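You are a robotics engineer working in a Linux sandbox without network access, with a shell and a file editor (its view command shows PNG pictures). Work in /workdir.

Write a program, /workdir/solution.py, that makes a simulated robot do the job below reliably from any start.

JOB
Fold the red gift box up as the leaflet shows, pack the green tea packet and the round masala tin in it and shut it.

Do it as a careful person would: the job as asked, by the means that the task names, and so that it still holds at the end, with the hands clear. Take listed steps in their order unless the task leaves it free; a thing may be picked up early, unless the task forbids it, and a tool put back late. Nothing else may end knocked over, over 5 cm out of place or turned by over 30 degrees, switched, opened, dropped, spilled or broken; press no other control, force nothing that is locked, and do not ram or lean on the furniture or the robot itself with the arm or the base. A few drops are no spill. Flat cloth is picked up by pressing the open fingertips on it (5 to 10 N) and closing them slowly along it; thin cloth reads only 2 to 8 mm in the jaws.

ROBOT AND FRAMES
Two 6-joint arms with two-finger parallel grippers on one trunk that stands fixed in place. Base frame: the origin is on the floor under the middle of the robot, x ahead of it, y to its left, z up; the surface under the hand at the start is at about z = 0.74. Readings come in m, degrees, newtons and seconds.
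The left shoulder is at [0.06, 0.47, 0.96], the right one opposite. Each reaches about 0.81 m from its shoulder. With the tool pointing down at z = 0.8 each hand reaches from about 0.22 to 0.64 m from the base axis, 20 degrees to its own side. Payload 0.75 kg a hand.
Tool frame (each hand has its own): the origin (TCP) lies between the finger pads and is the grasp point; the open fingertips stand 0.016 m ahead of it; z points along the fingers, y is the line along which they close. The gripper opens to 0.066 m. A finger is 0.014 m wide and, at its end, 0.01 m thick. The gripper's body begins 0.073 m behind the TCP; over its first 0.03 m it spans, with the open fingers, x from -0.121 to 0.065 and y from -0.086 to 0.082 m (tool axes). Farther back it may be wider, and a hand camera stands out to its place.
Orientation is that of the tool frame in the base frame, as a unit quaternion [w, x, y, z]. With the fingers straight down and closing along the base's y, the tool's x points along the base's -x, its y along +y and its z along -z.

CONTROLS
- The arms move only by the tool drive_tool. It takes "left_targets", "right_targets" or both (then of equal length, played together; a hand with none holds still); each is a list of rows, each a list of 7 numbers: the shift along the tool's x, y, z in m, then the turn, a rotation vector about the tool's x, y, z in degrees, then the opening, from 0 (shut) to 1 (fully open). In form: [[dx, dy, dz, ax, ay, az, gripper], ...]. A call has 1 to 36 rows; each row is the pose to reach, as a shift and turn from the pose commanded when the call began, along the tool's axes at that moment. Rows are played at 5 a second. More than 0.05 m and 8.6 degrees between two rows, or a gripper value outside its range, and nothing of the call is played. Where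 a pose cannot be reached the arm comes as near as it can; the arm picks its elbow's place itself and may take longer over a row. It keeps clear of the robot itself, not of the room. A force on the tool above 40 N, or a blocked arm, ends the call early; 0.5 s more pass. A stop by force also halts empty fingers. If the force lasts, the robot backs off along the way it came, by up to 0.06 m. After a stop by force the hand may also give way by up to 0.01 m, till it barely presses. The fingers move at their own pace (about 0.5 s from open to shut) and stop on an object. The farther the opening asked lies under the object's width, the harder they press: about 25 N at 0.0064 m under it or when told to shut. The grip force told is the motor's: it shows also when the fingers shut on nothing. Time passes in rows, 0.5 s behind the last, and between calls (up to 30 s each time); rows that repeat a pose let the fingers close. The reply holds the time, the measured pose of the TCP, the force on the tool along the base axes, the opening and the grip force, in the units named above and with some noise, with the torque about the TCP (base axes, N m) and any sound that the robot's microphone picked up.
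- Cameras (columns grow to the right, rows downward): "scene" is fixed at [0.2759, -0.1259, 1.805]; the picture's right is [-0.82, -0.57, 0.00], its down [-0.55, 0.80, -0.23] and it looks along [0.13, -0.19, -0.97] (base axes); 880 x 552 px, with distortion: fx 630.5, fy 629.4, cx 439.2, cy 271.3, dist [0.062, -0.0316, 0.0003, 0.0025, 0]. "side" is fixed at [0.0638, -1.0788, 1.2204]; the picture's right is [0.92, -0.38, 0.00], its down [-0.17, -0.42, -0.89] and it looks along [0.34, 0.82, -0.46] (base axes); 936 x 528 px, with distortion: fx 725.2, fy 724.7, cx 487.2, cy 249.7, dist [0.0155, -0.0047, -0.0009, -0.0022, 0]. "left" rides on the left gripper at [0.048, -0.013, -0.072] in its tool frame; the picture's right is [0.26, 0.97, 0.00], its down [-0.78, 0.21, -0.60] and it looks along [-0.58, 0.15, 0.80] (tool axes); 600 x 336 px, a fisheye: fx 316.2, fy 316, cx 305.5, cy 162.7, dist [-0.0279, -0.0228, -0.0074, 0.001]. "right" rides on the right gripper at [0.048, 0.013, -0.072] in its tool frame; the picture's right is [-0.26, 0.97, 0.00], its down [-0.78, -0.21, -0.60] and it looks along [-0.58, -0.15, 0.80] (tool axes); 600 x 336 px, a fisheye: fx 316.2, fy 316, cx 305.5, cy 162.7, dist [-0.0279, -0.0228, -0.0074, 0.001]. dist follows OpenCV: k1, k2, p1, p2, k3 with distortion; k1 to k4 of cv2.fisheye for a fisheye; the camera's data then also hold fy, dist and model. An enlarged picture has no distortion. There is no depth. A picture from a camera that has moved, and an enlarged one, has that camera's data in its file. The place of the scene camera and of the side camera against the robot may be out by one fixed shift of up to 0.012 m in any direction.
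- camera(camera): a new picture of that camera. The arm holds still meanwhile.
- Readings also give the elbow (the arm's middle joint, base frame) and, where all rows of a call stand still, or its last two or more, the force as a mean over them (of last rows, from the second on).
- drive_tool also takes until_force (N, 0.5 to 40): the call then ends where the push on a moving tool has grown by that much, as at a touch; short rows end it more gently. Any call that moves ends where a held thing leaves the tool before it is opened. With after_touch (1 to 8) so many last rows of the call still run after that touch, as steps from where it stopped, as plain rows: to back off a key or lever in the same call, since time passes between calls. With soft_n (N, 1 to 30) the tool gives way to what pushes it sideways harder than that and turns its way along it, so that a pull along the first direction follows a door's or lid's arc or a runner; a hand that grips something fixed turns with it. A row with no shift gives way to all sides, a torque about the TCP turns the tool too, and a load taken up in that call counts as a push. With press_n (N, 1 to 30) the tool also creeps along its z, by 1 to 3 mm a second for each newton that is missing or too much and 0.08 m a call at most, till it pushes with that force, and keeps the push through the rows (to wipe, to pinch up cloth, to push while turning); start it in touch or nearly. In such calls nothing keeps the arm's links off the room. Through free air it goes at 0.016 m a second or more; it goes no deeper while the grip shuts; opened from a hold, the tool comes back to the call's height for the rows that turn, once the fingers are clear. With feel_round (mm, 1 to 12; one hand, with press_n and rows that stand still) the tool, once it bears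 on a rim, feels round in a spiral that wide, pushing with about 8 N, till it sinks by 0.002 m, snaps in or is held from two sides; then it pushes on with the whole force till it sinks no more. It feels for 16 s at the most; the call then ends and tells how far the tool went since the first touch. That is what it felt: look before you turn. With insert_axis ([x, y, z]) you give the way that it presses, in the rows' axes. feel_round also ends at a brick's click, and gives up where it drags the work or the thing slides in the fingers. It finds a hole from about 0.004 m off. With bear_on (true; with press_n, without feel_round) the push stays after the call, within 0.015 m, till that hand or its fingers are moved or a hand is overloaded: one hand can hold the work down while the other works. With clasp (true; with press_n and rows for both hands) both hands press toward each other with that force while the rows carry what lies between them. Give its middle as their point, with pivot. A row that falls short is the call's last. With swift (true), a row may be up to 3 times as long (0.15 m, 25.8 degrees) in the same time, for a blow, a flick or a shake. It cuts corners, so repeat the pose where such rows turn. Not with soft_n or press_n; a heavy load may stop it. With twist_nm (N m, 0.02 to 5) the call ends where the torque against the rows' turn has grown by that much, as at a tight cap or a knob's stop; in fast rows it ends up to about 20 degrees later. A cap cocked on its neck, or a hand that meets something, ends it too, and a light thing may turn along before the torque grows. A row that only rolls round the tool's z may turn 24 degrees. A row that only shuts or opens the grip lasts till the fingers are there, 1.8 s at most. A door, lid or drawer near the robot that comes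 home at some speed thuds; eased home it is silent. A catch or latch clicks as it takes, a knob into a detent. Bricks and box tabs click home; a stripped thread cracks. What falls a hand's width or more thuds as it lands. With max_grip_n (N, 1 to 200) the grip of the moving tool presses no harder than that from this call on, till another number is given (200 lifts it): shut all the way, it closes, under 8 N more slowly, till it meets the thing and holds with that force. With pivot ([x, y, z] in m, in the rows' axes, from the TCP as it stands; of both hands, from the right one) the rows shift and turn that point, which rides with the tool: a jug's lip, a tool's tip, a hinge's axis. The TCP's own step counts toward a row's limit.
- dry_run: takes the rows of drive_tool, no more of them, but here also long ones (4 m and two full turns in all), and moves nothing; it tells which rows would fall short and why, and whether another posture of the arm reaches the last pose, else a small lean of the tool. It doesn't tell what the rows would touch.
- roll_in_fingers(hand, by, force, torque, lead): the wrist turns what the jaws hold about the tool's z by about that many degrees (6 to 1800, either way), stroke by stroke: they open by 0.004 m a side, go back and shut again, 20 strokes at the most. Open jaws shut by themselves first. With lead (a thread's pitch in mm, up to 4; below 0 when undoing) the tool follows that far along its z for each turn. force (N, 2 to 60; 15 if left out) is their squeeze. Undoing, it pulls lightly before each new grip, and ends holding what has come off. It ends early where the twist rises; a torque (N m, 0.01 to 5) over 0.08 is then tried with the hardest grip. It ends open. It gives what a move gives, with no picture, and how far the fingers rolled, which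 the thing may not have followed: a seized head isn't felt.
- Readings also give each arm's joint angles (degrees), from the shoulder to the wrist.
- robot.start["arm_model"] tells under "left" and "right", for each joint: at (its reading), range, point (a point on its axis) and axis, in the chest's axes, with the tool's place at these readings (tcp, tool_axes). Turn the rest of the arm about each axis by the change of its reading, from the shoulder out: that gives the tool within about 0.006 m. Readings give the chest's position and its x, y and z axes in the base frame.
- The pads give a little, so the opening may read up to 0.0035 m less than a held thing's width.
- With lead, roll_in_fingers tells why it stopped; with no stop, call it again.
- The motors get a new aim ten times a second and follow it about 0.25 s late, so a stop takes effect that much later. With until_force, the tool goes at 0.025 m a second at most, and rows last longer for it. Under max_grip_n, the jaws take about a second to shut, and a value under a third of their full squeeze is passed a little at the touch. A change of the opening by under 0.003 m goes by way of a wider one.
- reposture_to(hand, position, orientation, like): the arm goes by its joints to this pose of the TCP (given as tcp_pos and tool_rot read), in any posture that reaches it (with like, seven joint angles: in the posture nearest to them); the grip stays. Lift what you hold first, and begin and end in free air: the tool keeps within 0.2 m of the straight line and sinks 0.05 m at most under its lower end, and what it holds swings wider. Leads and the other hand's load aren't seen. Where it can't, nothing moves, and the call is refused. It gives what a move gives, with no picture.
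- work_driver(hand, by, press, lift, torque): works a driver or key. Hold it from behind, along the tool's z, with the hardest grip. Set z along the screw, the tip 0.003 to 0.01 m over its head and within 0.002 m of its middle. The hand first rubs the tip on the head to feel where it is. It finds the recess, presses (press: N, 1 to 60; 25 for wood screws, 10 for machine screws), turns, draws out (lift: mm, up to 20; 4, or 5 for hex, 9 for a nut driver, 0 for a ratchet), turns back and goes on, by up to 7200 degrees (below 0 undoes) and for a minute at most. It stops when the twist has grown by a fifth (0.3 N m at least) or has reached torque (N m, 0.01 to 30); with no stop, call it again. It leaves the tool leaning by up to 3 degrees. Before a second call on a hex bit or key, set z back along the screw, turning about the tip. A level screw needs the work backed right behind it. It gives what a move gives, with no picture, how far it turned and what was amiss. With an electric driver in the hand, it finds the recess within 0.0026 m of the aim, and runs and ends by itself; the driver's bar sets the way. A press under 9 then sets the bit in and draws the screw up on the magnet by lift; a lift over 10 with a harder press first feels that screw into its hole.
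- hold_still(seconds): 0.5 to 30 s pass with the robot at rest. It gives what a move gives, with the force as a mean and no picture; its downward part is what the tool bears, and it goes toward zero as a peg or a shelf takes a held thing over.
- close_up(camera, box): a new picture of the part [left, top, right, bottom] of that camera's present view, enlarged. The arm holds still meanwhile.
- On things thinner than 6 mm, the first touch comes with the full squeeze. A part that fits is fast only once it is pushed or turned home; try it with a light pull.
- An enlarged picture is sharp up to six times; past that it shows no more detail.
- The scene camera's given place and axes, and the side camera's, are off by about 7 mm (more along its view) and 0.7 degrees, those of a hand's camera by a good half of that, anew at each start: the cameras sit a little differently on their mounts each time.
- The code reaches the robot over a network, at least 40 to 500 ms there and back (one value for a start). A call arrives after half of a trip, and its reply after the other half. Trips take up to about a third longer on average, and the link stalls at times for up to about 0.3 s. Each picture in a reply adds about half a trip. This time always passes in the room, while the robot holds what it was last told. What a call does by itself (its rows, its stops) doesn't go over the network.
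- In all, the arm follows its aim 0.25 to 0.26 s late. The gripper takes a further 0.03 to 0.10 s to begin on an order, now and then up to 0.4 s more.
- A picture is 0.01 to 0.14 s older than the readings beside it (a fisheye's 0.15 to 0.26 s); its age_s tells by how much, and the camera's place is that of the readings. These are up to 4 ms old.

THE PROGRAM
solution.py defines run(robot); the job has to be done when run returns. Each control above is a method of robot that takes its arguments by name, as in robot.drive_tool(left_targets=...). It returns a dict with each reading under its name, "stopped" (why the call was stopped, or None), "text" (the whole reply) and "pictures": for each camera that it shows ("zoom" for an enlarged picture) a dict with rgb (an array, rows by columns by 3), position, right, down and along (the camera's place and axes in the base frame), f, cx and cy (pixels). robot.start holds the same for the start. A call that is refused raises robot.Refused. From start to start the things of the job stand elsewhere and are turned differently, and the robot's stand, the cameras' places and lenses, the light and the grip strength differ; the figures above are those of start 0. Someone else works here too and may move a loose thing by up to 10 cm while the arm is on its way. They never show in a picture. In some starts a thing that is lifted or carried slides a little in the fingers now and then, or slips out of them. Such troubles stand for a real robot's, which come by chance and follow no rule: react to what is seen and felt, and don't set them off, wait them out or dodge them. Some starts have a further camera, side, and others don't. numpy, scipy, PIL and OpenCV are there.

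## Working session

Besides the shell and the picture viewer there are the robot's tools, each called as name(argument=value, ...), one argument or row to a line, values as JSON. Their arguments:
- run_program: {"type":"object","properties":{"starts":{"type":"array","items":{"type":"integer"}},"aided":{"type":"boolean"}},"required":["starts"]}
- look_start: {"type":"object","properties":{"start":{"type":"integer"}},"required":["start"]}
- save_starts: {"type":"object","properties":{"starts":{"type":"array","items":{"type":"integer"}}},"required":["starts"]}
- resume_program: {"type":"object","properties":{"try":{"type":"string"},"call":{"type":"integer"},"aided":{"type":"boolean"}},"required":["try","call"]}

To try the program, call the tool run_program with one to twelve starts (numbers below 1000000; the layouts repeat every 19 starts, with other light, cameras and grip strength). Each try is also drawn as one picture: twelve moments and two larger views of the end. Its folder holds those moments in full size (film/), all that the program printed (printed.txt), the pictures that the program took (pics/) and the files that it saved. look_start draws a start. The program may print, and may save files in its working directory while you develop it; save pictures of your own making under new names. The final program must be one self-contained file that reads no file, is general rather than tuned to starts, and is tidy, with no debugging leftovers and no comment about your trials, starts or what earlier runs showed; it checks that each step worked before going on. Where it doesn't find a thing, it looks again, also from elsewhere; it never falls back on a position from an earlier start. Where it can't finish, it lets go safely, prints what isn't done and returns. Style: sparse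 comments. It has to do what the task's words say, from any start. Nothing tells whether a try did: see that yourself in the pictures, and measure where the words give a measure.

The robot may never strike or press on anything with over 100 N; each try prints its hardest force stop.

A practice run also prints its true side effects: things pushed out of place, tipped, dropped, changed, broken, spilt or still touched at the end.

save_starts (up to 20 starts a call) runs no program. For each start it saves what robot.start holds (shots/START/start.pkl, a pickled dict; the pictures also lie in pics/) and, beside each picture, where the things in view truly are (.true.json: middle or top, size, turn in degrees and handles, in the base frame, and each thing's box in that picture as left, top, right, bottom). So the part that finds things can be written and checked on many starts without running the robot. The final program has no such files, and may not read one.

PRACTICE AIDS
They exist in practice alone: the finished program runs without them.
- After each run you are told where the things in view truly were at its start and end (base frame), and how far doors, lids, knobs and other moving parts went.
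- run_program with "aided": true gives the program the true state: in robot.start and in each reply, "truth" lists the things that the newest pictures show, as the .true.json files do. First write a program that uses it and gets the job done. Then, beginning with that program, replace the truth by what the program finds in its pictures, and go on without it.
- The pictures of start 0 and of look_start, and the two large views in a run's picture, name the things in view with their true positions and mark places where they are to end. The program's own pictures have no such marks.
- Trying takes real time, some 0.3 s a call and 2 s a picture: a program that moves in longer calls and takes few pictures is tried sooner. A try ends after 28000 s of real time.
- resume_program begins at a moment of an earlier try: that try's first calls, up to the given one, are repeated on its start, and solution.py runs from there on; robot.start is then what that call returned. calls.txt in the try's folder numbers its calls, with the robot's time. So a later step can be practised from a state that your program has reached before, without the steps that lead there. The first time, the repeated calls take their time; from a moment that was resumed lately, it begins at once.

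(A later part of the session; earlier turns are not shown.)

```bash
cd /workdir; cat src/a_motion.py src/b_shapes.py
```

```text
import heapq
import re

import cv2
import numpy as np
from scipy.optimize import least_squares
from scipy.spatial import ConvexHull, cKDTree
from scipy.spatial.transform import Rotation as Rot

X, Y, Z = np.eye(3)
DOWN = np.diag([-1.0, 1.0, -1.0])
HANDS = ("left", "right")
JOINTS = [0, 1, 3, 4, 5, 6]
BOARD_Z = 0.746
TIP = 0.016
OPEN = 0.066
CROOK = np.arctan2(0.0596, 0.3)
STIFF = np.array([50.0, 280.0, 240.0, 30.0, 40.0, 12.0])
PLAY = np.radians([0.3, 0.23, 0.3, 0.19, 0.15, 0.28])
LOADED_PLAY = np.radians([0, 0.055, 0.03, 0, 0, 0])
SAG = np.radians([0, 0.13, 0.13, 0.67, 0.33, 0])


class Trouble(Exception):
    pass


def unit(v):
    v = np.asarray(v, float)
    return v / np.linalg.norm(v)


def spin(axis, angle):
    x, y, z = axis
    K = np.array([[0, -z, y], [z, 0, -x], [-y, x, 0]])
    return np.eye(3) + np.sin(angle) * K + (1 - np.cos(angle)) * K @ K


def rot(axis, degrees):
    return spin(unit(axis), np.radians(degrees))


def exp(v):
    n = np.linalg.norm(v)
    return spin(np.asarray(v) / n, n) if n > 1e-12 else np.eye(3)


def log(R):
    v = np.array([R[2, 1] - R[1, 2], R[0, 2] - R[2, 0], R[1, 0] - R[0, 1]]) / 2
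    s, c = np.linalg.norm(v), (np.trace(R) - 1) / 2
    if c < -0.9:
        return Rot.from_matrix(R).as_rotvec()
    return v * (np.arctan2(s, c) / s) if s > 1e-12 else v


def frame(z, y):
    z = unit(z)
    y = unit(np.asarray(y, float) - z * (np.asarray(y, float) @ z))
    return np.c_[np.cross(y, z), y, z]


def about(axis, angle):
    c, s = np.cos(angle), np.sin(angle)
    i, j = (axis + 1) % 3, (axis + 2) % 3
    R = np.zeros(np.shape(angle) + (3, 3))
    R[..., axis, axis], R[..., i, i], R[..., j, j], R[..., j, i], R[..., i, j] = 1, c, c, s, -s
    return R


def wrap(angle):
    return (angle + np.pi) % (2 * np.pi) - np.pi


class Arm:
    """Kinematics of one arm. Poses are those of the point between the fingertips."""

    def __init__(self, start, hand):
        m = start["arm_model"][hand]
        self.hand = hand
        P = np.array(m["point"])[JOINTS] @ np.array(start["chest axes"]) + start["chest position"]
        self.shoulder = P[1]
        self.upper, self.fore = np.linalg.norm(P[2] - P[1]), np.linalg.norm(P[4] - P[2])
        self.reach = np.linalg.norm(np.array(m["tcp"]) - m["point"][5]) + TIP
        self.sign = np.where([1, 0, 0, 1, 0, 1], np.sign(m["axis"][0][2]), 1)
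        self.limits = np.radians(m["range"])[JOINTS] + np.radians([1.0, -1.0])
        self.offset = np.zeros(6)
        self.bias = np.zeros(6)
        self.read(start)
        self.sync()
        self.grip = self.width

    def links(self, q):
        """The tool's place and turn, and each joint's place and axis, for any number of postures."""
        R, p, P, A = np.eye(3), self.shoulder + 0 * q[..., :3], [], []
        bones = (0 * Z, self.upper * (np.sin(CROOK) * X + np.cos(CROOK) * Z), self.fore * Z, 0 * Z, 0 * Z, self.reach * Z)
        for i, (axis, bone) in enumerate(zip((2, 1, 1, 2, 1, 2), bones)):
            R = R @ about(axis, q[..., i])
            P.append(p)
            A.append(R[..., axis])
            p = p + R @ bone
        return p, R, np.stack(P, -2), np.stack(A, -2)

    def fk(self, q):
        return self.links(q)[:2]

    def ik(self, p, R, flip=False):
        """Joint angles for any number of poses, and how far each lies inside the arm's range (radians)."""
        w = p - self.reach * R[..., 2] - self.shoulder
        r, a, b = np.hypot(w[..., 0], w[..., 1]), self.upper, self.fore
        c = (r * r + w[..., 2] ** 2 - a * a - b * b) / (2 * a * b)
        bend = np.arccos(np.clip(c, -1, 1))
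        yaw = np.arctan2(w[..., 1], w[..., 0])
        lift = np.arctan2(r, w[..., 2]) - np.arctan2(b * np.sin(bend), a + b * np.cos(bend))
        M = about(1, -lift - bend) @ about(2, -yaw) @ R
        s = np.where(flip, -1, 1)
        q = np.stack([yaw, lift - CROOK, bend + CROOK, np.arctan2(s * M[..., 1, 2], s * M[..., 0, 2]),
                      s * np.arccos(np.clip(M[..., 2, 2], -1, 1)), np.arctan2(s * M[..., 2, 1], -s * M[..., 2, 0])], -1)
        room = np.minimum(q - self.limits[:, 0], self.limits[:, 1] - q).min(-1)
        return q, np.minimum(room, (0.97 - c) * 2)

    def nearest(self, p, R, q):
        both, room = self.ik(np.array([p, p]), np.array([R, R]), np.array([False, True]))
        k = np.abs(both - q).sum(1).argmin()
        return both[k], room[k]

    def read(self, reply):
        h = self.hand
        w, x, y, z = reply[h + "_tool_rot"]
        R = Rot.from_quat([x, y, z, w]).as_matrix()
        self.told = (np.array(reply[h + "_tcp_pos"]) + TIP * R[:, 2], R)
        q = np.radians(reply[h + "_joint angles"])[JOINTS] * self.sign
        fine = self.nearest(*self.told, q)[0]
        self.q = fine if np.abs(fine - q).max() < 0.02 else q
        self.width = reply[h + "_grip_width"]
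        self.force, self.torque = np.array(reply[h + "_ft_force"]), np.array(reply[h + "_wrist_torque"])

    def sync(self, cmd=None):
        self.cmd = cmd or self.told
        self.aim = self.q + self.offset
        self.way = np.zeros(6)
        self.push = np.zeros(3)

    def pose(self):
        return self.fk(self.q + self.offset)

    def goal(self):
        return self.fk(self.aim)

    def plan(self, points, step, turn):
        """Joint rows along straight lines through (place, orientation, opening, push) points."""
        (p0, R0), g0, f0, q, rows = self.goal(), self.grip, self.push, self.aim, []
        for point in points:
            p, R, g, f = (*point, None, None, None)[:4]
            f = f0 if f is None else np.asarray(f, float)
            p = p0 if p is None else np.asarray(p, float)
            R = R0 if R is None else R
            g = g0 if g is None else g
            r = log(R0.T @ R)
            n = int(np.ceil(max(np.linalg.norm(p - p0) / step, np.degrees(np.linalg.norm(r)) / turn, 1) - 1e-3))
            for t in np.arange(1, n + 1) / n:
                last, (q, room) = q, self.nearest(p0 + (p - p0) * t, R0 @ exp(r * t), q)
                if room < -0.01 or np.abs(q - last).max() > 1:
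                    raise Trouble("the %s hand can't reach %s" % (self.hand, np.round(p0 + (p - p0) * t, 3)))
                rows.append((q, g0 + (g - g0) * t, f0 + (f - f0) * t))
            p0, R0, g0, f0 = p, R, g, f
        return rows

    def lead(self, q):
        """The command that brings the joints to q against their friction."""
        self.way = np.clip(self.way + (q - self.aim) / np.radians(0.04), -1, 1)
        self.aim = q
        p, R, P, axes = self.links(q)
        give = np.cross(axes, p - P) @ self.push / STIFF
        masses = (((P[1] + P[2]) / 2, 2), (P[2] + 0.55 * (P[4] - P[2]), 4), (P[4] + R @ [-0.012, 0, 0.075], 6))
        load = sum(-9.81 * np.cross(axes, c - P)[:, 2] * (np.arange(6) < n) for c, n in masses)
        return self.fk(q - self.offset + self.bias + (PLAY + LOADED_PLAY * np.abs(load)) * self.way - SAG * load + give)


class Body:
    def __init__(self, robot):
        self.robot = robot
        self.arm = {h: Arm(robot.start, h) for h in HANDS}
        self.reply, self.clicks = robot.start, 0

    def move(self, step=0.035, turn=6.5, limit=None, **points):
        return self.play({h: self.arm[h].plan(p, step, turn) for h, p in points.items()}, limit)

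    def commands(self, rows):
        """The poses to command for joint rows of one hand or both, in steps that the robot takes."""
        last = {h: (*self.arm[h].cmd, self.arm[h].grip) for h in rows}
        for i in range(max(map(len, rows.values()))):
            new, n = {}, 1
            for h in rows:
                arm = self.arm[h]
                q, grip, arm.push = rows[h][min(i, len(rows[h]) - 1)]
                # The jaws make a change of under 3 mm by way of a wider opening.
                if abs(grip - arm.grip) > 0.0031:
                    arm.grip = grip if grip > 0.0031 else 0.0
                p, R = arm.lead(q)
                turn = log(last[h][1].T @ R)
                new[h] = p, turn
                n = max(n, np.linalg.norm(p - last[h][0]) / 0.045, np.degrees(np.linalg.norm(turn)) / 8.2)
            n = int(np.ceil(n))
            for t in np.arange(1, n + 1) / n:
                row = {h: (last[h][0] + (p - last[h][0]) * t, last[h][1] @ exp(turn * t), self.arm[h].grip) for h, (p, turn) in new.items()}
                yield row
            last = row

    def send(self, todo, limit):
        """Plays as many commands as fit in one call, and tells how many."""
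        args, base = {h + "_targets": [] for h in todo[0]}, {h: self.arm[h].cmd for h in todo[0]}
        for n, row in enumerate(todo[:36], 1):
            for h, (p, R, grip) in row.items():
                p0, R0 = base[h]
                self.arm[h].cmd = p, R
                shift = R0.T @ (p - TIP * R[:, 2] - p0 + TIP * R0[:, 2])
                args[h + "_targets"].append([*map(float, shift), *map(float, np.degrees(log(R0.T @ R))), float(np.clip(grip / OPEN, 0, 1))])
            if max(np.linalg.norm(targets[-1][3:6]) for targets in args.values()) > 100:
                break
        self.take(self.robot.drive_tool(**args, **({"max_grip_n": limit} if limit else {})))
        return n

    def play(self, rows, limit=None):
        todo = list(self.commands(rows))
        while todo:
            others = {h: (*arm.cmd, arm.grip) for h, arm in self.arm.items() if h not in rows}
            n, stop = self.send(todo, limit), self.reply["stopped"]
            short = [h for h in rows if h + " hand out of reach" in self.reply["text"]]
            if stop:
                for arm in self.arm.values():
                    arm.cmd = arm.told
                if others:
                    self.send([others], None)
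            if stop and "left the tool" in stop:
                n = int(re.search(r"row (\d+)", stop).group(1))
                todo = todo[min(n, len(todo) - 1):]
                continue
            if stop or short:
                for h in rows:
                    self.arm[h].sync()
                raise Trouble("a hand was stopped" if stop else "a hand fell short of its aim")
            todo = todo[n:]

    def repose(self, hand, q):
        arm = self.arm[hand]
        p, R = arm.fk(q - arm.offset)
        x, y, z, w = Rot.from_matrix(R).as_quat()
        like = np.insert(np.degrees((q - arm.offset) * arm.sign), 2, 0)
        self.take(self.robot.reposture_to(hand=hand, position=(p - TIP * R[:, 2]).tolist(), orientation=[w, x, y, z], like=like.tolist()))
        arm.sync((p, R))
        arm.aim = q

    def take(self, reply):
        self.reply = reply
        self.clicks += bool(re.search(r"heard:.*click", reply["text"]))
        for arm in self.arm.values():
            arm.read(reply)

    def settle(self, *hands, tol=0.0008, tries=3):
        """Work the last millimetres off; only for hands that are in free air."""
        for _ in range(tries):
            rows = {}
            for h in hands:
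                arm = self.arm[h]
                (p, R), (a, A) = arm.pose(), arm.goal()
                if np.linalg.norm(p - a) < tol and np.linalg.norm(log(R @ A.T)) < tol / 0.15:
                    continue
                e = arm.aim - arm.q - arm.offset
                big = np.abs(e) > np.radians(0.03)
                onward = big & (e * arm.way > 0) & (np.abs(arm.way) > 0.9)
                arm.bias = np.clip(arm.bias + np.where(onward, e, 0), -0.03, 0.03)
                arm.way = np.where(big, np.sign(e), arm.way)
                rows[h] = [(arm.aim, arm.grip, arm.push)]
            if not rows:
                break
            self.play(rows)


def V(*values):
    return np.array(values, float)


def sind(degrees):
    return np.sin(np.radians(degrees))


def cosd(degrees):
    return np.cos(np.radians(degrees))


def aimed(z, x):
    z = unit(z)
    return frame(z, np.cross(z, x))


def both_halves(half):
    return half + [(-x, y) for x, y in reversed(half) if x]


def blank():
    """Panels of the blank in mm, x to the right and y toward the lid: parent, a point of the crease, way out, outline."""
    ear = [(83.3, 58), (132, 58), (135.2, 62), (135.2, 96), (111, 110.5), (83.3, 112)]
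    wing = [(77.7, 116), (86, 117), (95, 121.5), (102, 127), (116.7, 143.5), (127.5, 162), (127.5, 200.5), (77.7, 219.5)]
    panels = {
        "base": (None, (0, 0), (0, 0), both_halves([(86, -56), (86, 56)])),
        "front": ("base", (0, -56), (0, -1), both_halves([(0, -103.5), (5, -105), (8.7, -108.5), (10, -113.5), (83.3, -113.5), (83.3, -56)])),
        "back": ("base", (0, 56), (0, 1), both_halves([(83.3, 56), (83.3, 114)])),
        "lid": ("back", (0, 114), (0, 1), both_halves([(77.7, 114), (77.7, 223)])),
        "tuck": ("lid", (0, 223), (0, 1), both_halves([(73.5, 223), (73.5, 255), (72, 263), (67.5, 270), (60, 274.3), (52, 275.5)])),
    }
    for s in (1, -1):
        for name, parent, at, outline in (
            ("front ear", "front", 83.3, [(x, -y) for x, y in ear]),
            ("back ear", "back", 83.3, ear),
            ("wing", "lid", 77.7, wing),
            ("outer", "base", 86, [(86, -56), (143.9, -56), (143.9, 56), (86, 56)]),
            ("rim", ("outer", s), 143.9, [(143.9, -53.5), (148.7, -53.5), (148.7, 53.5), (143.9, 53.5)]),
            ("inner", ("rim", s), 148.7, [(148.7, -53.3), (205.3, -50.5), (205.3, 50.5), (148.7, 53.3)]),
        ):
            panels[name, s] = (parent, (s * at, 0), (s, 0), [(s * x, y) for x, y in outline])
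    return panels


PANELS = blank()


def unfold(angles):
    """For each panel the turn and shift that take it from the flat blank to its place."""
    placed = {}
    for name, (parent, at, out, _) in PANELS.items():
        R, t = placed.get(parent, (np.eye(3), np.zeros(3)))
        S = rot(np.cross(V(*out, 0), Z), angles[name]) if angles.get(name) else np.eye(3)
        placed[name] = R @ S, t + R @ (V(*at, 1) - S @ V(*at, 1))
    return placed


def lineage(name):
    return [name] + lineage(PANELS[name][0]) if name else []


def rim_points(outline, gap):
    """Points along an outline, each with its outward normal."""
    outline = np.array(outline, float)
    sense, rows = np.sign(cv2.contourArea(outline.astype(np.float32), True)), []
    for a, b in zip(outline, np.roll(outline, -1, 0)):
        n = round(np.linalg.norm(b - a) / gap)
        rows += [(*(a + (b - a) * (k + 0.5) / n), *(sense * unit([b[1] - a[1], a[0] - b[0]]))) for k in range(n)]
    return np.array(rows)


def strew(outline, gap):
    outline = np.array(outline, np.float32)
    low, high = outline.min(0), outline.max(0)
    grid = [(x, y) for x in np.arange(low[0], high[0], gap) for y in np.arange(low[1], high[1], gap)]
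    inside = [g for g in grid if cv2.pointPolygonTest(outline, g, True) > gap / 2]
    return np.insert(np.array([*outline, *rim_points(outline, gap)[:, :2], *inside]), 2, 1, 1)


def label_map():
    labels = np.full((820, 860), -1, np.int16)
    for k, panel in enumerate(PANELS.values()):
        cv2.fillPoly(labels, [np.round((np.array(panel[3]) + (215, 125)) * 2).astype(np.int32)], k)
    return labels


NAMES = list(PANELS)
DOTS = [strew(panel[3], 22) for panel in PANELS.values()]
EDGES = np.vstack([np.insert(rim_points(panel[3], 5), 4, k, 1) for k, panel in enumerate(PANELS.values())])
LABELS = label_map()
THINGS = {"round masala tin": [(28 * cosd(a), 28 * sind(a)) for a in range(0, 360, 15)],
          "green tea packet": both_halves([(42.5, -26), (42.5, 26)])}
TIN, TEA = THINGS


def dots(angles):
    return np.vstack([points @ R.T + t for points, (R, t) in zip(DOTS, unfold(angles).values())])


def place(at):
    """Origin and turn for any number of (x, y, yaw) on the board."""
    at = np.asarray(at, float)
    return np.insert(at[..., :2], 2, BOARD_Z, -1), about(2, np.radians(at[..., 2]))


def to_world(at, mm):
    origin, B = place(at)
    return origin[..., None, :] + np.atleast_2d(mm) @ np.swapaxes(B, -1, -2) / 1000


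def to_local(at, points):
    origin, B = place(at)
    return (points - origin[..., None, :]) @ B * 1000


def gripper(opening, load=False):
    """The gripper as blocks in mm (low corner, high corner), from the point between the fingertips."""
    h = opening / 2
    return V([(-7, h, -32), (7, h + 10, 0)], [(-7, -h - 10, -32), (7, -h, 0)],
             [(-19, h, -89), (15, h + 23, -32)], [(-19, -h - 23, -89), (15, -h, -32)],
             [(-22, -86, -119), (22, 86, -89)], [(22, -25, -110), (65, 25, -80)],
             [(-121, -25, -135), (-22, 25, -89)], [(-45, -40, -240), (40, 40, -119)],
             *[[(-60, -h, -25), (60, h, 15)]] * load)


def gap_to(blocks, points):
    points = points[..., None, :]
    d = np.maximum(blocks[:, 0] - points, points - blocks[:, 1])
    return (np.linalg.norm(np.maximum(d, 0), axis=-1) + np.minimum(d.max(-1), 0)).min(-1)


def corners(blocks):
    return np.array([[b[i, 0], b[j, 1], b[k, 2]] for b in blocks for i in (0, 1) for j in (0, 1) for k in (0, 1)])
```

```bash
cd /workdir; cat src/d_paths.py src/g_worker.py
```

```text
# Waypoints are (place in mm, orientation, opening in mm, push in N) in the box's frame. s = 1 is its right side.

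def raised(point, mm):
    return (point[0] + mm * Z, *point[1:3], 0)


def backed(point, mm):
    return (point[0] - mm * point[1][:, 2], *point[1:3], 0)


def opened(point, *openings):
    return [(*point[:2], g, point[3]) for g in openings]


def pushed(point, *pushes):
    return [(*point[:3], n) for n in pushes]


class Flap:
    """A flat flap to raise: one fingertip pins the card behind its crease, the other hooks its edge, and the tool leans."""

    def __init__(self, hinge, out, length, tool_x, lean=46):
        self.hinge, self.out, self.length, self.lean = V(*hinge, 2), out, length, lean
        self.axis, self.R = np.cross(out, Z), aimed(-Z, tool_x)

    def pose(self, inset, lean, width, push=0, up=0, grip=None):
        S = rot(self.axis, lean)
        return (self.hinge - self.out * (inset + 10) + S @ self.out * (width / 2 + 10) + up * Z, S @ self.R, width if grip is None else grip, push)

    def path(self):
        return [self.pose(5, 0, 66, up=45), self.pose(5, 0, 66), self.pose(5, self.lean, 48)]


def front_flaps():
    return [Flap((x, -56), -Y, 57.5, sign * X) for x in (40, -40) for sign in (1, -1)]


def ear_flaps(s):
    return [Flap((s * 83.3, 79), s * X, 52, sign * Y) for sign in (-1, 1)]


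def inner_flap(s):
    return Flap((s * 148.7, 0), s * X, 56.6, Y, 42)


def on_front(x, sign, angle, opening=0, push=0, tool=None, r=35, off=0):
    """A pinch on the front wall, r from its crease; the tool may stand at another angle than the wall."""
    z = -V(0, -cosd(tool or angle), sind(tool or angle))
    return (V(x, -56, 1) + r * V(0, -cosd(angle), sind(angle)) + off * np.cross(X, z), aimed(z, sign * X), opening, push)


def front_wall_path(x, sign, angle):
    tool = max(62, angle)
    p, R, _, _ = on_front(x, sign, angle, tool=tool, r=46)
    p, across = p + 11 * R[:, 2], np.cross(X, R[:, 2]) * min((tool - angle) / 4, 6)
    entry = (p + across, R, 36, 0)
    skewed = on_front(x, sign, 148, 7, 4, 139, off=2.5)
    return {"enter": [backed(entry, 45), entry],
            "shut": opened((p, R, 0, 0), 24, 12, 0, 0, 0),
            "bend": [on_front(x, sign, a, 0, 2) for a in np.linspace(tool, 137, 14)] + [on_front(x, sign, 137, 7, 3, off=2.5)] + [skewed] * 3,
            "ease": [on_front(x, sign, 137, 7, 1, off=2.5)] + [on_front(x, sign, a, 0, 1) for a in range(132, 86, -5)],
            "leave": opened(on_front(x, sign, 86), 0, 10, 25, 36, 36) + [on_front(x, sign, 86, 36, r=85)]}


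def on_back_ear(s, wall, ear, opening=0, push=0):
    t = V(0, cosd(wall), sind(wall))
    e = cosd(ear) * s * X + sind(ear) * np.cross(X, t)
    return (V(s * 83.3, 56, 1) + 33 * t + 29 * e, aimed(-cosd(30) * e - sind(30) * t, -t), opening, push)


def back_wall_path(s, wall, ear):
    turns = V(0, 15, 30, 60, 80, 95, 115, 134, 142, 146)
    ears = V(56, 52, 45, 25, 5, -5, -12, -20, -26, -28)
    if wall < 20:
        R = on_back_ear(s, 0, 56)[1]
        p, across = V(s * (83.3 + 40 * cosd(ear)), 95, 1 + 40 * sind(ear)) + 10 * R[:, 2], V(-s * sind(56), 0, cosd(56))
        entry = (p + 5 * across, R, 28, 0)
        shut = [(p + off * across, R, g, n) for off, g, n in ((2, 20, 0), (1, 12, 0), (1, 0, 0), (2, 0, 0), (3, 0, 0))]
        shut += pushed(on_back_ear(s, 0, 56), 2, 2) + opened(on_back_ear(s, 0, 56), 6, 6, 0, 0, 0)
    else:
        entry = on_back_ear(s, wall, ear, 30)
        shut = opened(entry, 20, 10, 0, 0, 0)
    free = on_back_ear(s, 86, 0)
    return {"enter": [backed(entry, 42), entry],
            "shut": shut,
            "bend": [on_back_ear(s, w, e, 0, 1 if w < 140 else 4) for w, e in zip(turns, ears) if w > wall + 5],
            "ease": [on_back_ear(s, w, e) for w, e in ((134, -20), (115, -12), (95, -5))] + [free],
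            "leave": opened(free, 20, 36, 36) + [backed(opened(free, 36)[0], 50)]}


def back_ear_path(s):
    t, z = V(0, cosd(84), sind(84)), -V(s * sind(54) * cosd(15), -sind(54) * sind(15), cosd(54))
    R = aimed(z, -Z)
    tips = V((-7, -10, 0), (-7, 10, 0), (7, -10, 0), (7, 10, 0)) @ R.T

    def behind(ear, height, r=42):
        e, n = cosd(ear) * s * X + sind(ear) * np.cross(X, t), sind(ear) * s * X - cosd(ear) * np.cross(X, t)
        return (V(s * 83.3, 56, 1) + r * e + height * t + n * (1 - (tips @ n).min()), R, 0, 0)

    sweep = ((0, 17, 40), (20, 17, 40), (38, 18, 40), (55, 18, 40), (72, 19, 40), (90, 19, 40), (115, 18, 41), (137, 16, 43), (144, 15, 44))
    return {"enter": [backed(behind(-18, 20), 45), behind(-18, 16)],
            "bend": [behind(*w) for w in sweep],
            "ease": [behind(*w) for w in ((120, 14), (100, 12), (85, 11), (60, 11))],
            "leave": [backed(behind(60, 11), 70)]}


def front_ear_path(s, start=-4):
    def pinch(ear, wall=85, opening=0):
        t = V(0, -cosd(wall), sind(wall))
        e = cosd(ear) * s * X + sind(ear) * np.cross(t, X)
        return (V(s * 83.3, -56, 1) + 38 * e + 30 * t, aimed(-t, e), opening, 0)

    entry = pinch(start, 86, 30)
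    return {"enter": [backed(entry, 42), entry],
            "shut": opened(entry, 15, 0, 0, 0),
            "bend": [pinch(a) for a in np.linspace(start, 152, 11)[1:]],
            "ease": [pinch(130), pinch(110), pinch(95, 86), pinch(88, 88), pinch(88, 88)],
            "leave": opened(pinch(88, 88), 8, 16, 24, 24) + [backed(pinch(88, 88, 24), 42)]}


def by_side(s, x, z, lean=0, opening=0, push=0, y=-12):
    w = V(-s * sind(lean), 0, -cosd(lean))
    return (V(s * x, y, z), aimed(w, Y), opening, push * w)


def raise_side_path(s, outer, bend):
    """Shut fingers push the side's free edge up, then break the crease of its rim."""
    def at_edge(outer, bend):
        a = outer + bend
        x, z = V(86, 1) + sum(r * V(cosd(b), sind(b)) for r, b in ((57.9, outer), (4.8, outer + 0.28 * bend), (1, a - 90), (56.6 - 12 * (a > 90), a)))
        return by_side(s, x + 10, max(z - 12 * (a <= 90), 3))

    def corner(x, z, lean=35):
        return by_side(s, x + 10 * cosd(lean), z - 10 * sind(lean), lean)

    x = abs(at_edge(outer, bend)[0][0])
    crease = ((132, 20), (128, 25), (121, 35), (111, 43), (99, 48), (87, 50), (86, 58), (85, 66), (82, 71), (79, 69))
    return {"enter": [by_side(s, x + 10, 45), by_side(s, x + 10, 11)],
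            "raise": [by_side(s, x + 8, 3), by_side(s, x, 3), by_side(s, x - 3, 3)]
            + [at_edge(*w) for w in ((5, 30), (10, 34), (20, 38), (32, 40), (48, 42), (62, 42), (75, 42))],
            "ease": [at_edge(60, 38), at_edge(40, 34), corner(175, 70, 15), corner(165, 30), corner(150, 18)],
            "crease": [corner(*w) for w in crease] + [by_side(s, 86.5, 62.5, 35, push=6), by_side(s, 84.5, 61.5, 20, push=10)] + [by_side(s, 83, 60, push=14)] * 2,
            "leave": [by_side(s, 85, 66), by_side(s, 100, 90, 10), by_side(s, 115, 97, 10, 30), by_side(s, 141, 85, 28, 66)]}


def roll_side_path(s):
    """One finger rolls the inner wall over while the other backs the outer wall; then both squeeze."""
    def inner(x, z, lean, opening=66):
        return by_side(s, x + opening / 2 * cosd(lean), z - opening / 2 * sind(lean), lean, opening)

    def between(x, z, lean, outer=88.5):
        return inner(x, z, lean, (outer - x) / cosd(lean))

    over = ((62, 66, 28, 102), (58, 65, 28, 93), (52, 63, 28), (48, 50, 14), (50, 35, 0), (53, 22, 0, 88), (58, 14, 0, 88), (64, 11, 0, 87), (68, 11, 0, 87))
    return {"enter": [inner(112, 100, 28)],
            "roll": [inner(110, 80, 28), inner(102, 68, 28), inner(82, 69, 28), inner(62, 67, 28)] + [between(*w) for w in over],
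            "squeeze": [by_side(s, 83.6 - max(g - 7, 0) / 2, 11, 0, g) for g in (14, 10, 6, 0, 0, 0, 0, 0)],
            "leave": opened(by_side(s, 83.6, 12), 12, 24, 24) + [by_side(s, 83.6, 82, 0, 24)]}


def press_side_path(s):
    top = by_side(s, 83.6, 60, y=-5)
    return {"enter": [raised(top, 24), raised(top, 6)],
            "press": pushed(top, 0, 0, 6, 6, 12, 12, 18, 18, 24, 24, 24),
            "leave": [*pushed(top, 12, 0), raised(top, 30)]}


def pin_path(s):
    """Open fingertips press the flat side wall on the board."""
    z = V(-s * sind(40), 0, -cosd(40))
    point = (V(s * 115, 0, 6.5), aimed(z, -Z), 66, 0)
    return {"enter": [raised(backed(point, 40), 20), raised(point, 8)],
            "hold": pushed(point, 0, 0, 7, 14, 14),
            "leave": [point, raised(point, 15), raised(backed(point, 50), 30)]}


def clamp_path(s, tilt=50):
    """The fingers pinch the front wall from the side and press it on the board."""
    point = (V(s * 27, -57, 41), aimed(V(-s * sind(tilt), 0, -cosd(tilt)), -Z), 30, 0)
    return {"enter": [raised(point, 45), point],
            "hold": opened(point, 15, 0, 0, 0, 0) + [(*point[:2], 0, n) for n in (5, 10, 10)],
            "leave": opened(point, 0, 15, 30, 30) + [raised(point, 45)]}


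def flat_handles():
    return [(V(x, y, 2), aimed(-Z, V(cosd(a), sind(a), 0)), 66, 0) for x, y in ((0, 40), (0, 150), (100, 0), (-100, 0)) for a in (0, 90, 180, 270)]


def wall_handles(angle):
    S = rot(X, 90 - angle)
    return [(V(s * 28, -56, 1) + S @ V(0, 0, 37), S @ aimed(V(-s * sind(tilt), 0, -cosd(tilt)), sign * X), 30, 0)
            for tilt in (0, 28) for s in (1, -1) for sign in (1, -1)]


def handle_path(handle):
    if handle[2] == OPEN * 1000:
        return {"enter": [raised(handle, 45), raised(handle, 8)], "hold": pushed(handle, 0, 4, 9, 9), "leave": [*pushed(handle, 4, 0), raised(handle, 40)]}
    return {"enter": [raised(handle, 50), handle], "hold": opened(handle, 15, 0, 0, 0, 0), "leave": opened(handle, 0, 15, 30, 30) + [raised(handle, 50)]}


def lid_offset(angles, height):
    """How far the open lid lies behind the back crease at this height."""
    back = angles["back"]
    return 58 * cosd(back) + (height - 58) * cosd(back + angles.get("lid", 0))


def wing_path(s, offset=0):
    z = V(-s * sind(60), 0, -cosd(60))

    def sweep(wing, brace=None):
        y = 56 + offset
        c = V(s * (81.2 + 38 * cosd(wing)), y - 38 * sind(wing), 112) + V(s * sind(wing), cosd(wing), 0) * (1 + 5 * abs(cosd(wing)))
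        opening = 50 if brace is None else y + brace - c[1] - 5
        return (c + (5 + opening / 2) * Y, aimed(z, -Z), opening, 0)

    return {"enter": [backed(sweep(-20), 40), sweep(-20)],
            "bend": [sweep(w) for w in range(0, 111, 11)] + [sweep(122, 10), sweep(135, 4), sweep(146, 1), sweep(158, 1), sweep(158, 1)],
            "ease": [sweep(135, 4), sweep(110), sweep(90), sweep(75)],
            "leave": [backed(sweep(75), 50)]}


def upright(angle):
    return V(0, cosd(angle), sind(angle))


def tuck_crease(back, lid):
    return V(0, 56, 1) + 58 * upright(back) + 109 * upright(back + lid)


def tuck_path(sign, back=90, lid=0, start=0):
    def pinch(tuck, opening=0, push=0):
        t = upright(back + lid + tuck)
        return (tuck_crease(back, lid) + 30 * t, aimed(-t, sign * X), opening, -push * upright(back + lid))

    rest = pinch(48, 26)
    return {"enter": [backed(pinch(start, 30), 45), pinch(start, 30)],
            "shut": opened(pinch(start), 15, 0, 0, 0) + [pinch(start, 0, 4)],
            "bend": [pinch(a, 0, 4) for a in np.linspace(start, 88, 10)[1:]],
            "ease": [pinch(a, 0, 2) for a in (78, 68, 58, 48)],
            "leave": opened(rest, 8, 20, 26) + [backed(rest, 45)]}


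def shut_path(sign, back=90, lid=0, tuck=47):
    """One finger lies on the lid and the other keeps the tuck bent, till the tuck is inside the front wall."""
    def fold(tuck, r, gap):
        a = back + lid
        c, m = tuck_crease(back, lid), upright(a + 90)
        finger = c + r * upright(a + tuck) + upright(a + tuck - 90)
        opening = (finger - c) @ m + 1 + gap
        return (finger - m * opening / 2, aimed(-upright(a), sign * X), opening, 0)

    def carry(turn, lean, opening, r):
        a = max(90 + turn, back + lid)
        c = tuck_crease(back, a - back) - r * upright(a) + upright(a - 90)
        return (c + upright(a - lean + 90) * opening / 2, aimed(-upright(a - lean), sign * X), opening, 0)

    down = ((0, 0, 31, 10), (10, 7, 31, 14), (20, 14, 31, 18), (26, 15, 27.5, 21), (32, 16, 24, 24), (38, 17, 24, 25), (48, 19, 24, 26), (58, 21, 24, 27), (70, 23, 24, 28))
    flat = ((72, 38, 28, 27), (74, 56, 42, 26), (76, 76, 62, 25), (83, 83, 62, 25), (90, 90, 62, 25))
    end = carry(*flat[-1])
    return {"enter": [backed(fold(tuck, 40, 12), 35), backed(fold(tuck, 40, 12), 5)],
            "fold": [fold(a, r, gap) for a, r, gap in ((60, 37, 12), (75, 34, 12), (90, 32, 12), (100, 31, 10)) if a > tuck],
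            "carry": [carry(*w) for w in down],
            "press": [carry(*w) for w in flat] + pushed(end, 5, 5),
            "leave": [end, raised(end, 60)]}


def pick_path(name, turn, lean):
    """In the thing's frame. The tool's x points along turn and its body leans the other way."""
    ahead = V(cosd(turn), sind(turn), 0)
    point = (ahead * (-16 if name == TEA else 0) + (3 + 7 * sind(lean)) * Z, aimed(ahead * sind(lean) - Z * cosd(lean), ahead), 66, 0)
    return {"enter": [raised(point, 60), raised(point, 20), point], "leave": [raised(point, 20), raised(point, 80)]}


def rake_path(extent, length, lean):
    """In a frame whose x points away from the arm: the fingers go down beyond a thing and draw it nearer."""
    R = aimed(X * sind(lean) - Z * cosd(lean), X)
    start, end, free = ((V(extent + x, 0, 4 + 7 * sind(lean)), R, 24, 0) for x in (28, 12 - length, 26 - length))
    return {"enter": [raised(start, 50), start], "pull": [end], "leave": [free, raised(free, 50)]}


LEAN = {TIN: 20, TEA: 12}


def berth(name, s):
    """Where a thing is set down in the box when the tin goes to side s: its middle and yaw."""
    return V(-23 * s, 4, 90) if name == TEA else V(14 * s, 16, 0)


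def pack_path(name, middle):
    lean, opening = LEAN[name], 59 if name == TEA else 63
    point = (V(middle[0], middle[1] - 16 * (name == TEA), 6 + 7 * sind(lean)), aimed(Y * sind(lean) - Z * cosd(lean), Y), opening, 0)
    return {"enter": [raised(point, 85), raised(point, 20), point], "leave": [raised(point, 20), raised(point, 85)]}


def nudge_path(s, x, y):
    """Shut fingers push the tin from x to side s of the box."""
    R = aimed(Y * sind(LEAN[TIN]) - Z * cosd(LEAN[TIN]), Y)
    start, end, free = ((V(s * (u - 38), y, 10), R, 0, 0) for u in (s * x - 9, 42, 34))
    return {"enter": [raised(start, 75), start], "push": [end, end], "leave": [free, raised(free, 75)]}


def key_poses(path):
    """A thinned list of a path's waypoints that still bounds it."""
    if isinstance(path, dict):
        path = [point for leg in path.values() for point in leg]
    keys = path[:1]
    for point in path[1:]:
        if all(np.linalg.norm(point[0] - k[0]) > 28 or np.trace(point[1] @ k[1].T) < 1 + 2 * cosd(9) for k in keys):
            keys.append(point)
    return keys


def partner(hand):
    return HANDS[hand == "left"]


def between(name, low, high, step=3):
    return [{name: angle} for angle in np.arange(low, high + 0.1, step)]
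< truncated lines 321-349 >
...at=None):
        origin, B = place(self.at if at is None else at)
        return [(origin + B @ p / 1000, B @ R, None if g is None else g / 1000, -n * Z if np.isscalar(n) else B @ n) for p, R, g, n in points]

    def go(self, hand, points, step=0.035, limit=None, at=None):
        self.body.move(step=step, limit=limit, **{hand: self.world(points, at)})

    def box_points(self):
        return to_world(self.at, dots(self.angles))

    def obstacles(self, hand):
        other = self.arm[partner(hand)]
        p, R, joints, _ = other.links(other.aim)
        blocks = gripper(other.width * 1000)
        points = [p + np.r_[corners(blocks), blocks.mean(1)] @ R.T / 1000, np.linspace(joints[2], joints[4], 8) - 0.03 * Z, self.room.thing_points()]
        return np.vstack(points + ([] if self.at is None else [self.box_points()]))

    def travel(self, hand, goal, opening=None):
        arm, load = self.arm[hand], hand in self.carrying
        blocks = gripper(1000 * max(opening or 0, arm.width), load)
        nodes, rows = self.room.route(hand, goal, blocks, self.obstacles(hand)), []
        arm.bias = 0.3 * arm.bias
        for a, b in zip(nodes, nodes[1:]):
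            if a[4] * b[4] < 0:
                if rows:
                    self.body.play({hand: rows})
                self.body.repose(hand, b)
                rows = []
                continue
            p, R = arm.fk(np.linspace(a, b, 21))
            turn = np.degrees(np.arccos(np.clip(((R[1:] * R[:-1]).sum((1, 2)) - 1) / 2, -1, 1)))
            n = int(20 * max(np.linalg.norm(np.diff(p, axis=0), axis=1).max() / 0.04, turn.max() / 7.5) * (1.3 if load else 1)) + 1
            rows += [(q, arm.grip, 0 * Z) for q in np.linspace(a, b, n + 1)[1:]]
        rows.append((goal, arm.grip, 0 * Z))
        if opening is not None and not load:
            rows[len(rows) // 2:] = [(q, opening, push) for q, _, push in rows[len(rows) // 2:]]
        self.body.play({hand: rows}, None if load else 200)

    def travel_to(self, hand, point, flip, at=None):
        p, R, opening, _ = self.world([point], at)[0]
        self.travel(hand, self.arm[hand].ik(p, R, flip)[0], opening)

    def park(self, hand):
        arm = self.arm[hand]
        p = V(0.3, 0.42 if hand == "left" else -0.47, 1.0)
        q = arm.ik(p, rot(Z, 40 if hand == "left" else -40) @ DOWN, False)[0]
        if np.abs(q - arm.aim).max() > 0.1:
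            self.travel(hand, q)

    def withdraw(self, hand):
        """Opens the hand where it is and draws it back."""
        arm = self.arm[hand]
        p, R = arm.pose()
        if self.room.clearance(arm, arm.aim, gripper(1000 * arm.width), self.obstacles(hand))[0] > 25 and p[2] > BOARD_Z + 0.04:
            return
        opening = min(max(arm.width + 0.008, 0.024), OPEN)
        self.body.play({hand: [(arm.q + arm.offset, arm.grip, 0 * Z)] * 2})
        self.body.move(step=0.012, limit=200, **{hand: [(p + 0.002 * Z, R, g) for g in (opening / 2 + arm.width / 2, opening, opening)]})
        for away in (Z - R[:, 2], -R[:, 2], Z):
            try:
                return self.body.move(step=0.015, **{hand: [(p + 0.07 * unit(away), R)]})
            except Trouble:
                continue

    def postures(self, hand, targets, far):
        """Of random postures that aim the hand's camera at the targets from these distances, the clear ones."""
        arm, rng = self.arm[hand], np.random.default_rng(len(far))
        roll, bearing, tilt, flip = rng.random((4, len(far)))
        R = about(2, 2 * np.pi * bearing) @ about(1, np.radians(58) * tilt) @ about(2, 2 * np.pi * roll) @ DOWN
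        eye = self.eyes.mount[hand][0]
        ray = R @ unit(-eye * (0.8, 1, 1))
        p = targets - ray * far[:, None] - R @ eye
        q, room = arm.ik(p, R, flip < 0.25)
        ok = np.flatnonzero((room > 0.1) & (np.abs(q[:, 4]) > 0.35) & (p[:, 2] > 0.82) & (ray[:, 2] < -0.5))[:350]
        gap, outline = self.room.clearance(arm, q[ok], gripper(66), self.obstacles(hand)[::3])
        ok = ok[(gap > 38) & (outline[..., 2].min(-1) > 0.8)]
        return q[ok], far[ok]

    def viewpoints(self, hand, count):
        """A tour of postures, as unlike as can be, from which the hand's camera sees the blank."""
        arm, (far, aside) = self.arm[hand], np.random.default_rng(0).random((2, 3000))
        targets = to_world(self.at, V(0, 60, 0)) + aside[:, None] * 0.1 * unit((arm.shoulder - place(self.at)[0]) * (1, 1, 0))
        q, far = self.postures(hand, targets, 0.2 + 0.25 * far ** 2)
        q, chosen = q[far <= np.percentile(far, 55)] if len(q) > 40 else q, [arm.aim]
        for k in range(min(count, len(q))):
            unlike = np.linalg.norm((q[:, None] - chosen) * (3, 3, 3, 1, 1.5, 0.7), axis=-1).min(1)
            chosen.append(q[(unlike * ((q[:, 4] < 0) == (hand == "right" and k >= count - 2))).argmax()])
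        tour = [chosen.pop(0)]
        while chosen:
            tour.append(chosen.pop(np.argmin([np.abs(c - tour[-1]).max() + 9 * (c[4] * tour[-1][4] < 0) for c in chosen])))
        return tour[1:]

    def lookout(self, hand, focus, elsewhere):
        """A posture from which the hand's camera sees this point of the box and that leaves the scene camera its view."""
        arm, target = self.arm[hand], to_world(self.at, V(*focus))
        q, far = self.postures(hand, target, np.linspace(0.21, 0.42, 2500 + elsewhere)[np.random.default_rng(0).permutation(2500)])
        if not len(q):
            return arm.aim
        p, R, joints, _ = arm.links(q)
        eye, scene = to_local(self.at, p + R @ self.eyes.mount[hand][0]) - focus, self.eyes.pose("scene")[0]
        blocks = gripper(66)
        body = np.concatenate([p[:, None] + np.r_[corners(blocks), blocks.mean(1)] @ np.swapaxes(R, 1, 2) / 1000,
                               np.linspace(joints[:, 2], joints[:, 4], 12, axis=1)], 1)

        def shadow(points):
            return ((points - scene) / (points - scene)[..., 2:])[..., :2]

        hidden = (cKDTree(shadow(self.box_points())).query(shadow(body), distance_upper_bound=0.02)[0] < 1).mean(1)
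        way = np.abs((q - arm.aim) * (2, 2, 2, 1, 1, 1)).max(1) + 2 * (q[:, 4] * arm.aim[4] < 0)
        bearing = eye / np.linalg.norm(eye, axis=1)[:, None]
        behind = np.maximum(bearing[:, 1] + 0.25, 0) * (self.angle("back") > 45)
        cost = 2.5 * hidden + 6 * far + 3 * behind + 3 * np.abs(bearing[:, 2] - 0.78) + (-0.3 if elsewhere else 0.35) * way
        return q[cost.argmin()]

    def views(self, *hands, whole=False):
        self.wait()
        things = [thing_corners(name, at) for name, at in self.room.things.items()]
        things += [thing_corners(name, self.in_world(at), 2) for name, at in self.packed.items()]
        for hand in self.carrying:
            p, R = self.arm[hand].pose()
            things.append(p + corners(gripper(64, True)[-1:]) @ R.T / 1000)
        scene = self.eyes.view("scene", things=things) if whole else self.eyes.zoom(self.box_points(), things)
        return [scene] + [self.eyes.view(hand, things=things) for hand in hands]

    def in_world(self, local):
        return V(*to_world(self.at, V(*local[:2], 0))[0, :2], self.at[2] + local[2])

    def in_box(self, at):
        return V(*to_local(self.at, place(at)[0])[0, :2], at[2] - self.at[2])

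    def believe(self, fit):
        self.at, self.angles, self.unsure = fit.at, fit.angles, []

    def look(self, hand="right", focus=(0, 0, 30)):
        """Finds the box's place and angles anew: near where it was, else all round, else from elsewhere."""
        for tries in range(4):
            if tries == 2 and partner(hand) not in self.holding:
                self.park(partner(hand))
            self.travel(hand, self.lookout(hand, focus, tries // 2))
            unsure = self.unsure + [between("lid", self.angle("lid") - 10, self.angle("lid") + 10, 2)] * (self.angle("back") > 20)
            views = self.views(hand)
            fit = Fit(views, self.at, self.angles)
            fit.track(unsure, 35)
            if fit.holds():
                self.believe(fit)
                return views
            fit = Fit(self.views(whole=True) + views[1:], self.at, self.angles)
            fit.track(unsure, 130)
            if fit.holds():
                self.at = fit.at
        raise Trouble("the box doesn't look as it should")

    def glance(self, hand):
        """A last look from where the hand stands, before it touches the box."""
        views = self.views(hand)
        fit = Fit(views, self.at, self.angles)
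        fit.refine({name: 1.5 for name in self.angles}, (10, 7, 5, 3.5, 2.5, 2), slack=3)
        if not fit.holds(25):
            raise Trouble("the box has moved")
        self.believe(fit)
        return views

    def reach(self, hand, make, variants=((),)):
        """Takes the hand to the start of the best of the paths make(*variant), and gives that variant."""
        margins = np.array([self.room.margin(hand, make(*variant), self.at[None], tall_points(self.angles))[0] for variant in variants])
        merit = np.minimum(margins, 12) - 0.2 * np.arange(len(variants))[:, None] - 2.0 * ((self.arm[hand].aim[4] < 0) != V(0, 1))
        k, flip = np.unravel_index((merit - 99 * (margins < 0)).argmax(), merit.shape)
        if margins[k, flip] < -1:
            raise Trouble("the %s hand doesn't reach the box" % hand)
        self.travel_to(hand, key_poses(make(*variants[k]))[0], flip)
        self.glance(hand)
        self.go(hand, key_poses(make(*variants[k]))[:1])
        self.body.settle(hand, tol=0.0012)
        return variants[k]

    def enter(self, hand, make, *variants, step=0.012):
        """Reaches the best path, follows it to the box, and gives the path."""
        path = make(*self.reach(hand, make, variants or ((),)))
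        self.go(hand, path["enter"][1:], step)
        return path

    def hold(self, hand, make, *variants):
        if hand not in self.holding:
            path = self.enter(hand, make, *variants)
            self.body.settle(hand, tol=0.0015, tries=1 + (make is pin_path))
            self.holding[hand] = self.world(path["leave"])
            self.go(hand, path["hold"], 0.004)

    def let_go(self):
        for hand in list(self.holding):
            self.body.move(step=0.015, **{hand: self.holding.pop(hand)})
            self.park(hand)

    def slide(self, hand, handle, flip, way):
        path = handle_path(handle)
        self.travel_to(hand, path["enter"][0], flip)
        self.glance(hand)
        way = way + (self.at - way[0]) * np.linspace(1, 0, len(way))[:, None]
        self.go(hand, path["enter"][:1])
        self.body.settle(hand, tol=0.0015)
        self.go(hand, path["enter"][1:], 0.012)
        self.go(hand, path["hold"], 0.004, 15)
        grip = path["hold"][-1] if handle[2] > 60 else raised(path["hold"][-1], 2)
        count = int(distance(way[1:], way[:-1]).sum() / 13) + 2
        rows = np.array([np.interp(np.linspace(0, 1, count), np.linspace(0, 1, len(way)), column) for column in way.T]).T
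        try:
            self.body.move(**{hand: [self.world([grip], at)[0] for at in (*rows, rows[-1])]})
        finally:
            p, R = self.arm[hand].pose()
            self.at = min(rows, key=lambda at: sum(np.linalg.norm(a - b) * w for a, b, w in zip(self.world([grip], at)[0], (p, R), (1, 0.1))))
        self.at = rows[-1]
        self.go(hand, path["leave"], 0.015, 200)
        if hand == "left":
            self.park(hand)
        self.look()

    def plan(self, teams, near):
        self.check_things()
        handles = wall_handles(self.angle("front")) if self.angle("front") > 70 else flat_handles()
        return plan_station(self.room, self.at, self.angles, teams, handles, near)

    def bring(self, teams, near=None):
        """Slides the box to where one of the teams of hands can do its work, and tells which."""
        for slides in range(5):
            margins = [team_margin(self.room, team, self.at[None], self.angles)[0] for team in teams]
            if max(margins) > (0.5 if slides or self.holding else 3) and self.room.standing(self.at[None], self.angles, 12)[0] > -15:
                return int(np.argmax(margins))
            if self.holding:
                self.let_go()
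                self.look()
            team, slide = self.plan(teams, near)
            if slide is None:
                return team
            self.slide(*slide)
        raise Trouble("the box doesn't stay where it is slid")

    def find_blank(self):
        self.wait()
        view = self.eyes.view("scene")
        fit = Fit([view], red_middle(view) * (1, 1, 0), {})
        fit.search(130, 180, 13)
        fit.search(15, 6, 5)
        fit.refine({})
        if not fit.holds(100):
            raise Trouble("the flat box is not in sight")
        self.believe(fit)
        return view

    def find_thing(self, name):
        """Looks all over the board and round it, first by the scene camera and then by the hands' cameras."""
        self.room.things.pop(name, None)
        for camera in ("scene", *HANDS):
            for hand in set(HANDS) - set(self.holding):
                self.park(hand)
            self.wait()
            at, score = find_thing(self.eyes.view(camera), name, self.room.board, 480)
            if camera == "scene":
                at, score = find_thing(self.eyes.zoom(to_world(at, V((-60, -60, 17), (60, 60, 17)))), name, at, 24)
            if score > 0.4:
                self.room.things[name] = at
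                return
        raise Trouble("the %s is not in sight" % name)

    def check_things(self):
        """Sees whether the loose things still lie where they did."""
        view = self.eyes.view("scene") if self.room.things else None
        for name, near in list(self.room.things.items()):
            at, score = find_thing(view, name, near, 120)
            if score > 0.4:
                self.room.things[name] = at
            elif view.sample(view.free, to_world(near, V(0, 0, 17)))[0] > 0.5:
                self.find_thing(name)

    def calibrate(self, hand):
        """Learns the hand's joint offsets and its camera's place from views of the flat blank."""
        eyes = self.eyes
        self.park(partner(hand))
        self.park(hand)
        self.find_blank()
        first, good = len(eyes.sightings), 0
        eyes.places.append(self.at)
        eyes.sight("scene", eyes.zoom(self.box_points()))
        for q in self.viewpoints(hand, 15 if hand == "right" else 11):
            self.travel(hand, q, OPEN)
            self.wait()
            if eyes.sight(hand, eyes.view(hand)):
                good += 1
                if good in (1, 3):
                    eyes.adjust()
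        eyes.adjust()
        self.park(hand)
        view = self.find_blank()
        if good < 5 or distance(self.at, eyes.places[-1]) > 5:
            del eyes.sightings[first:]
            eyes.adjust()
        else:
            self.calibrated.add(hand)
        self.room.board = find_board(view, self.room.board)
```

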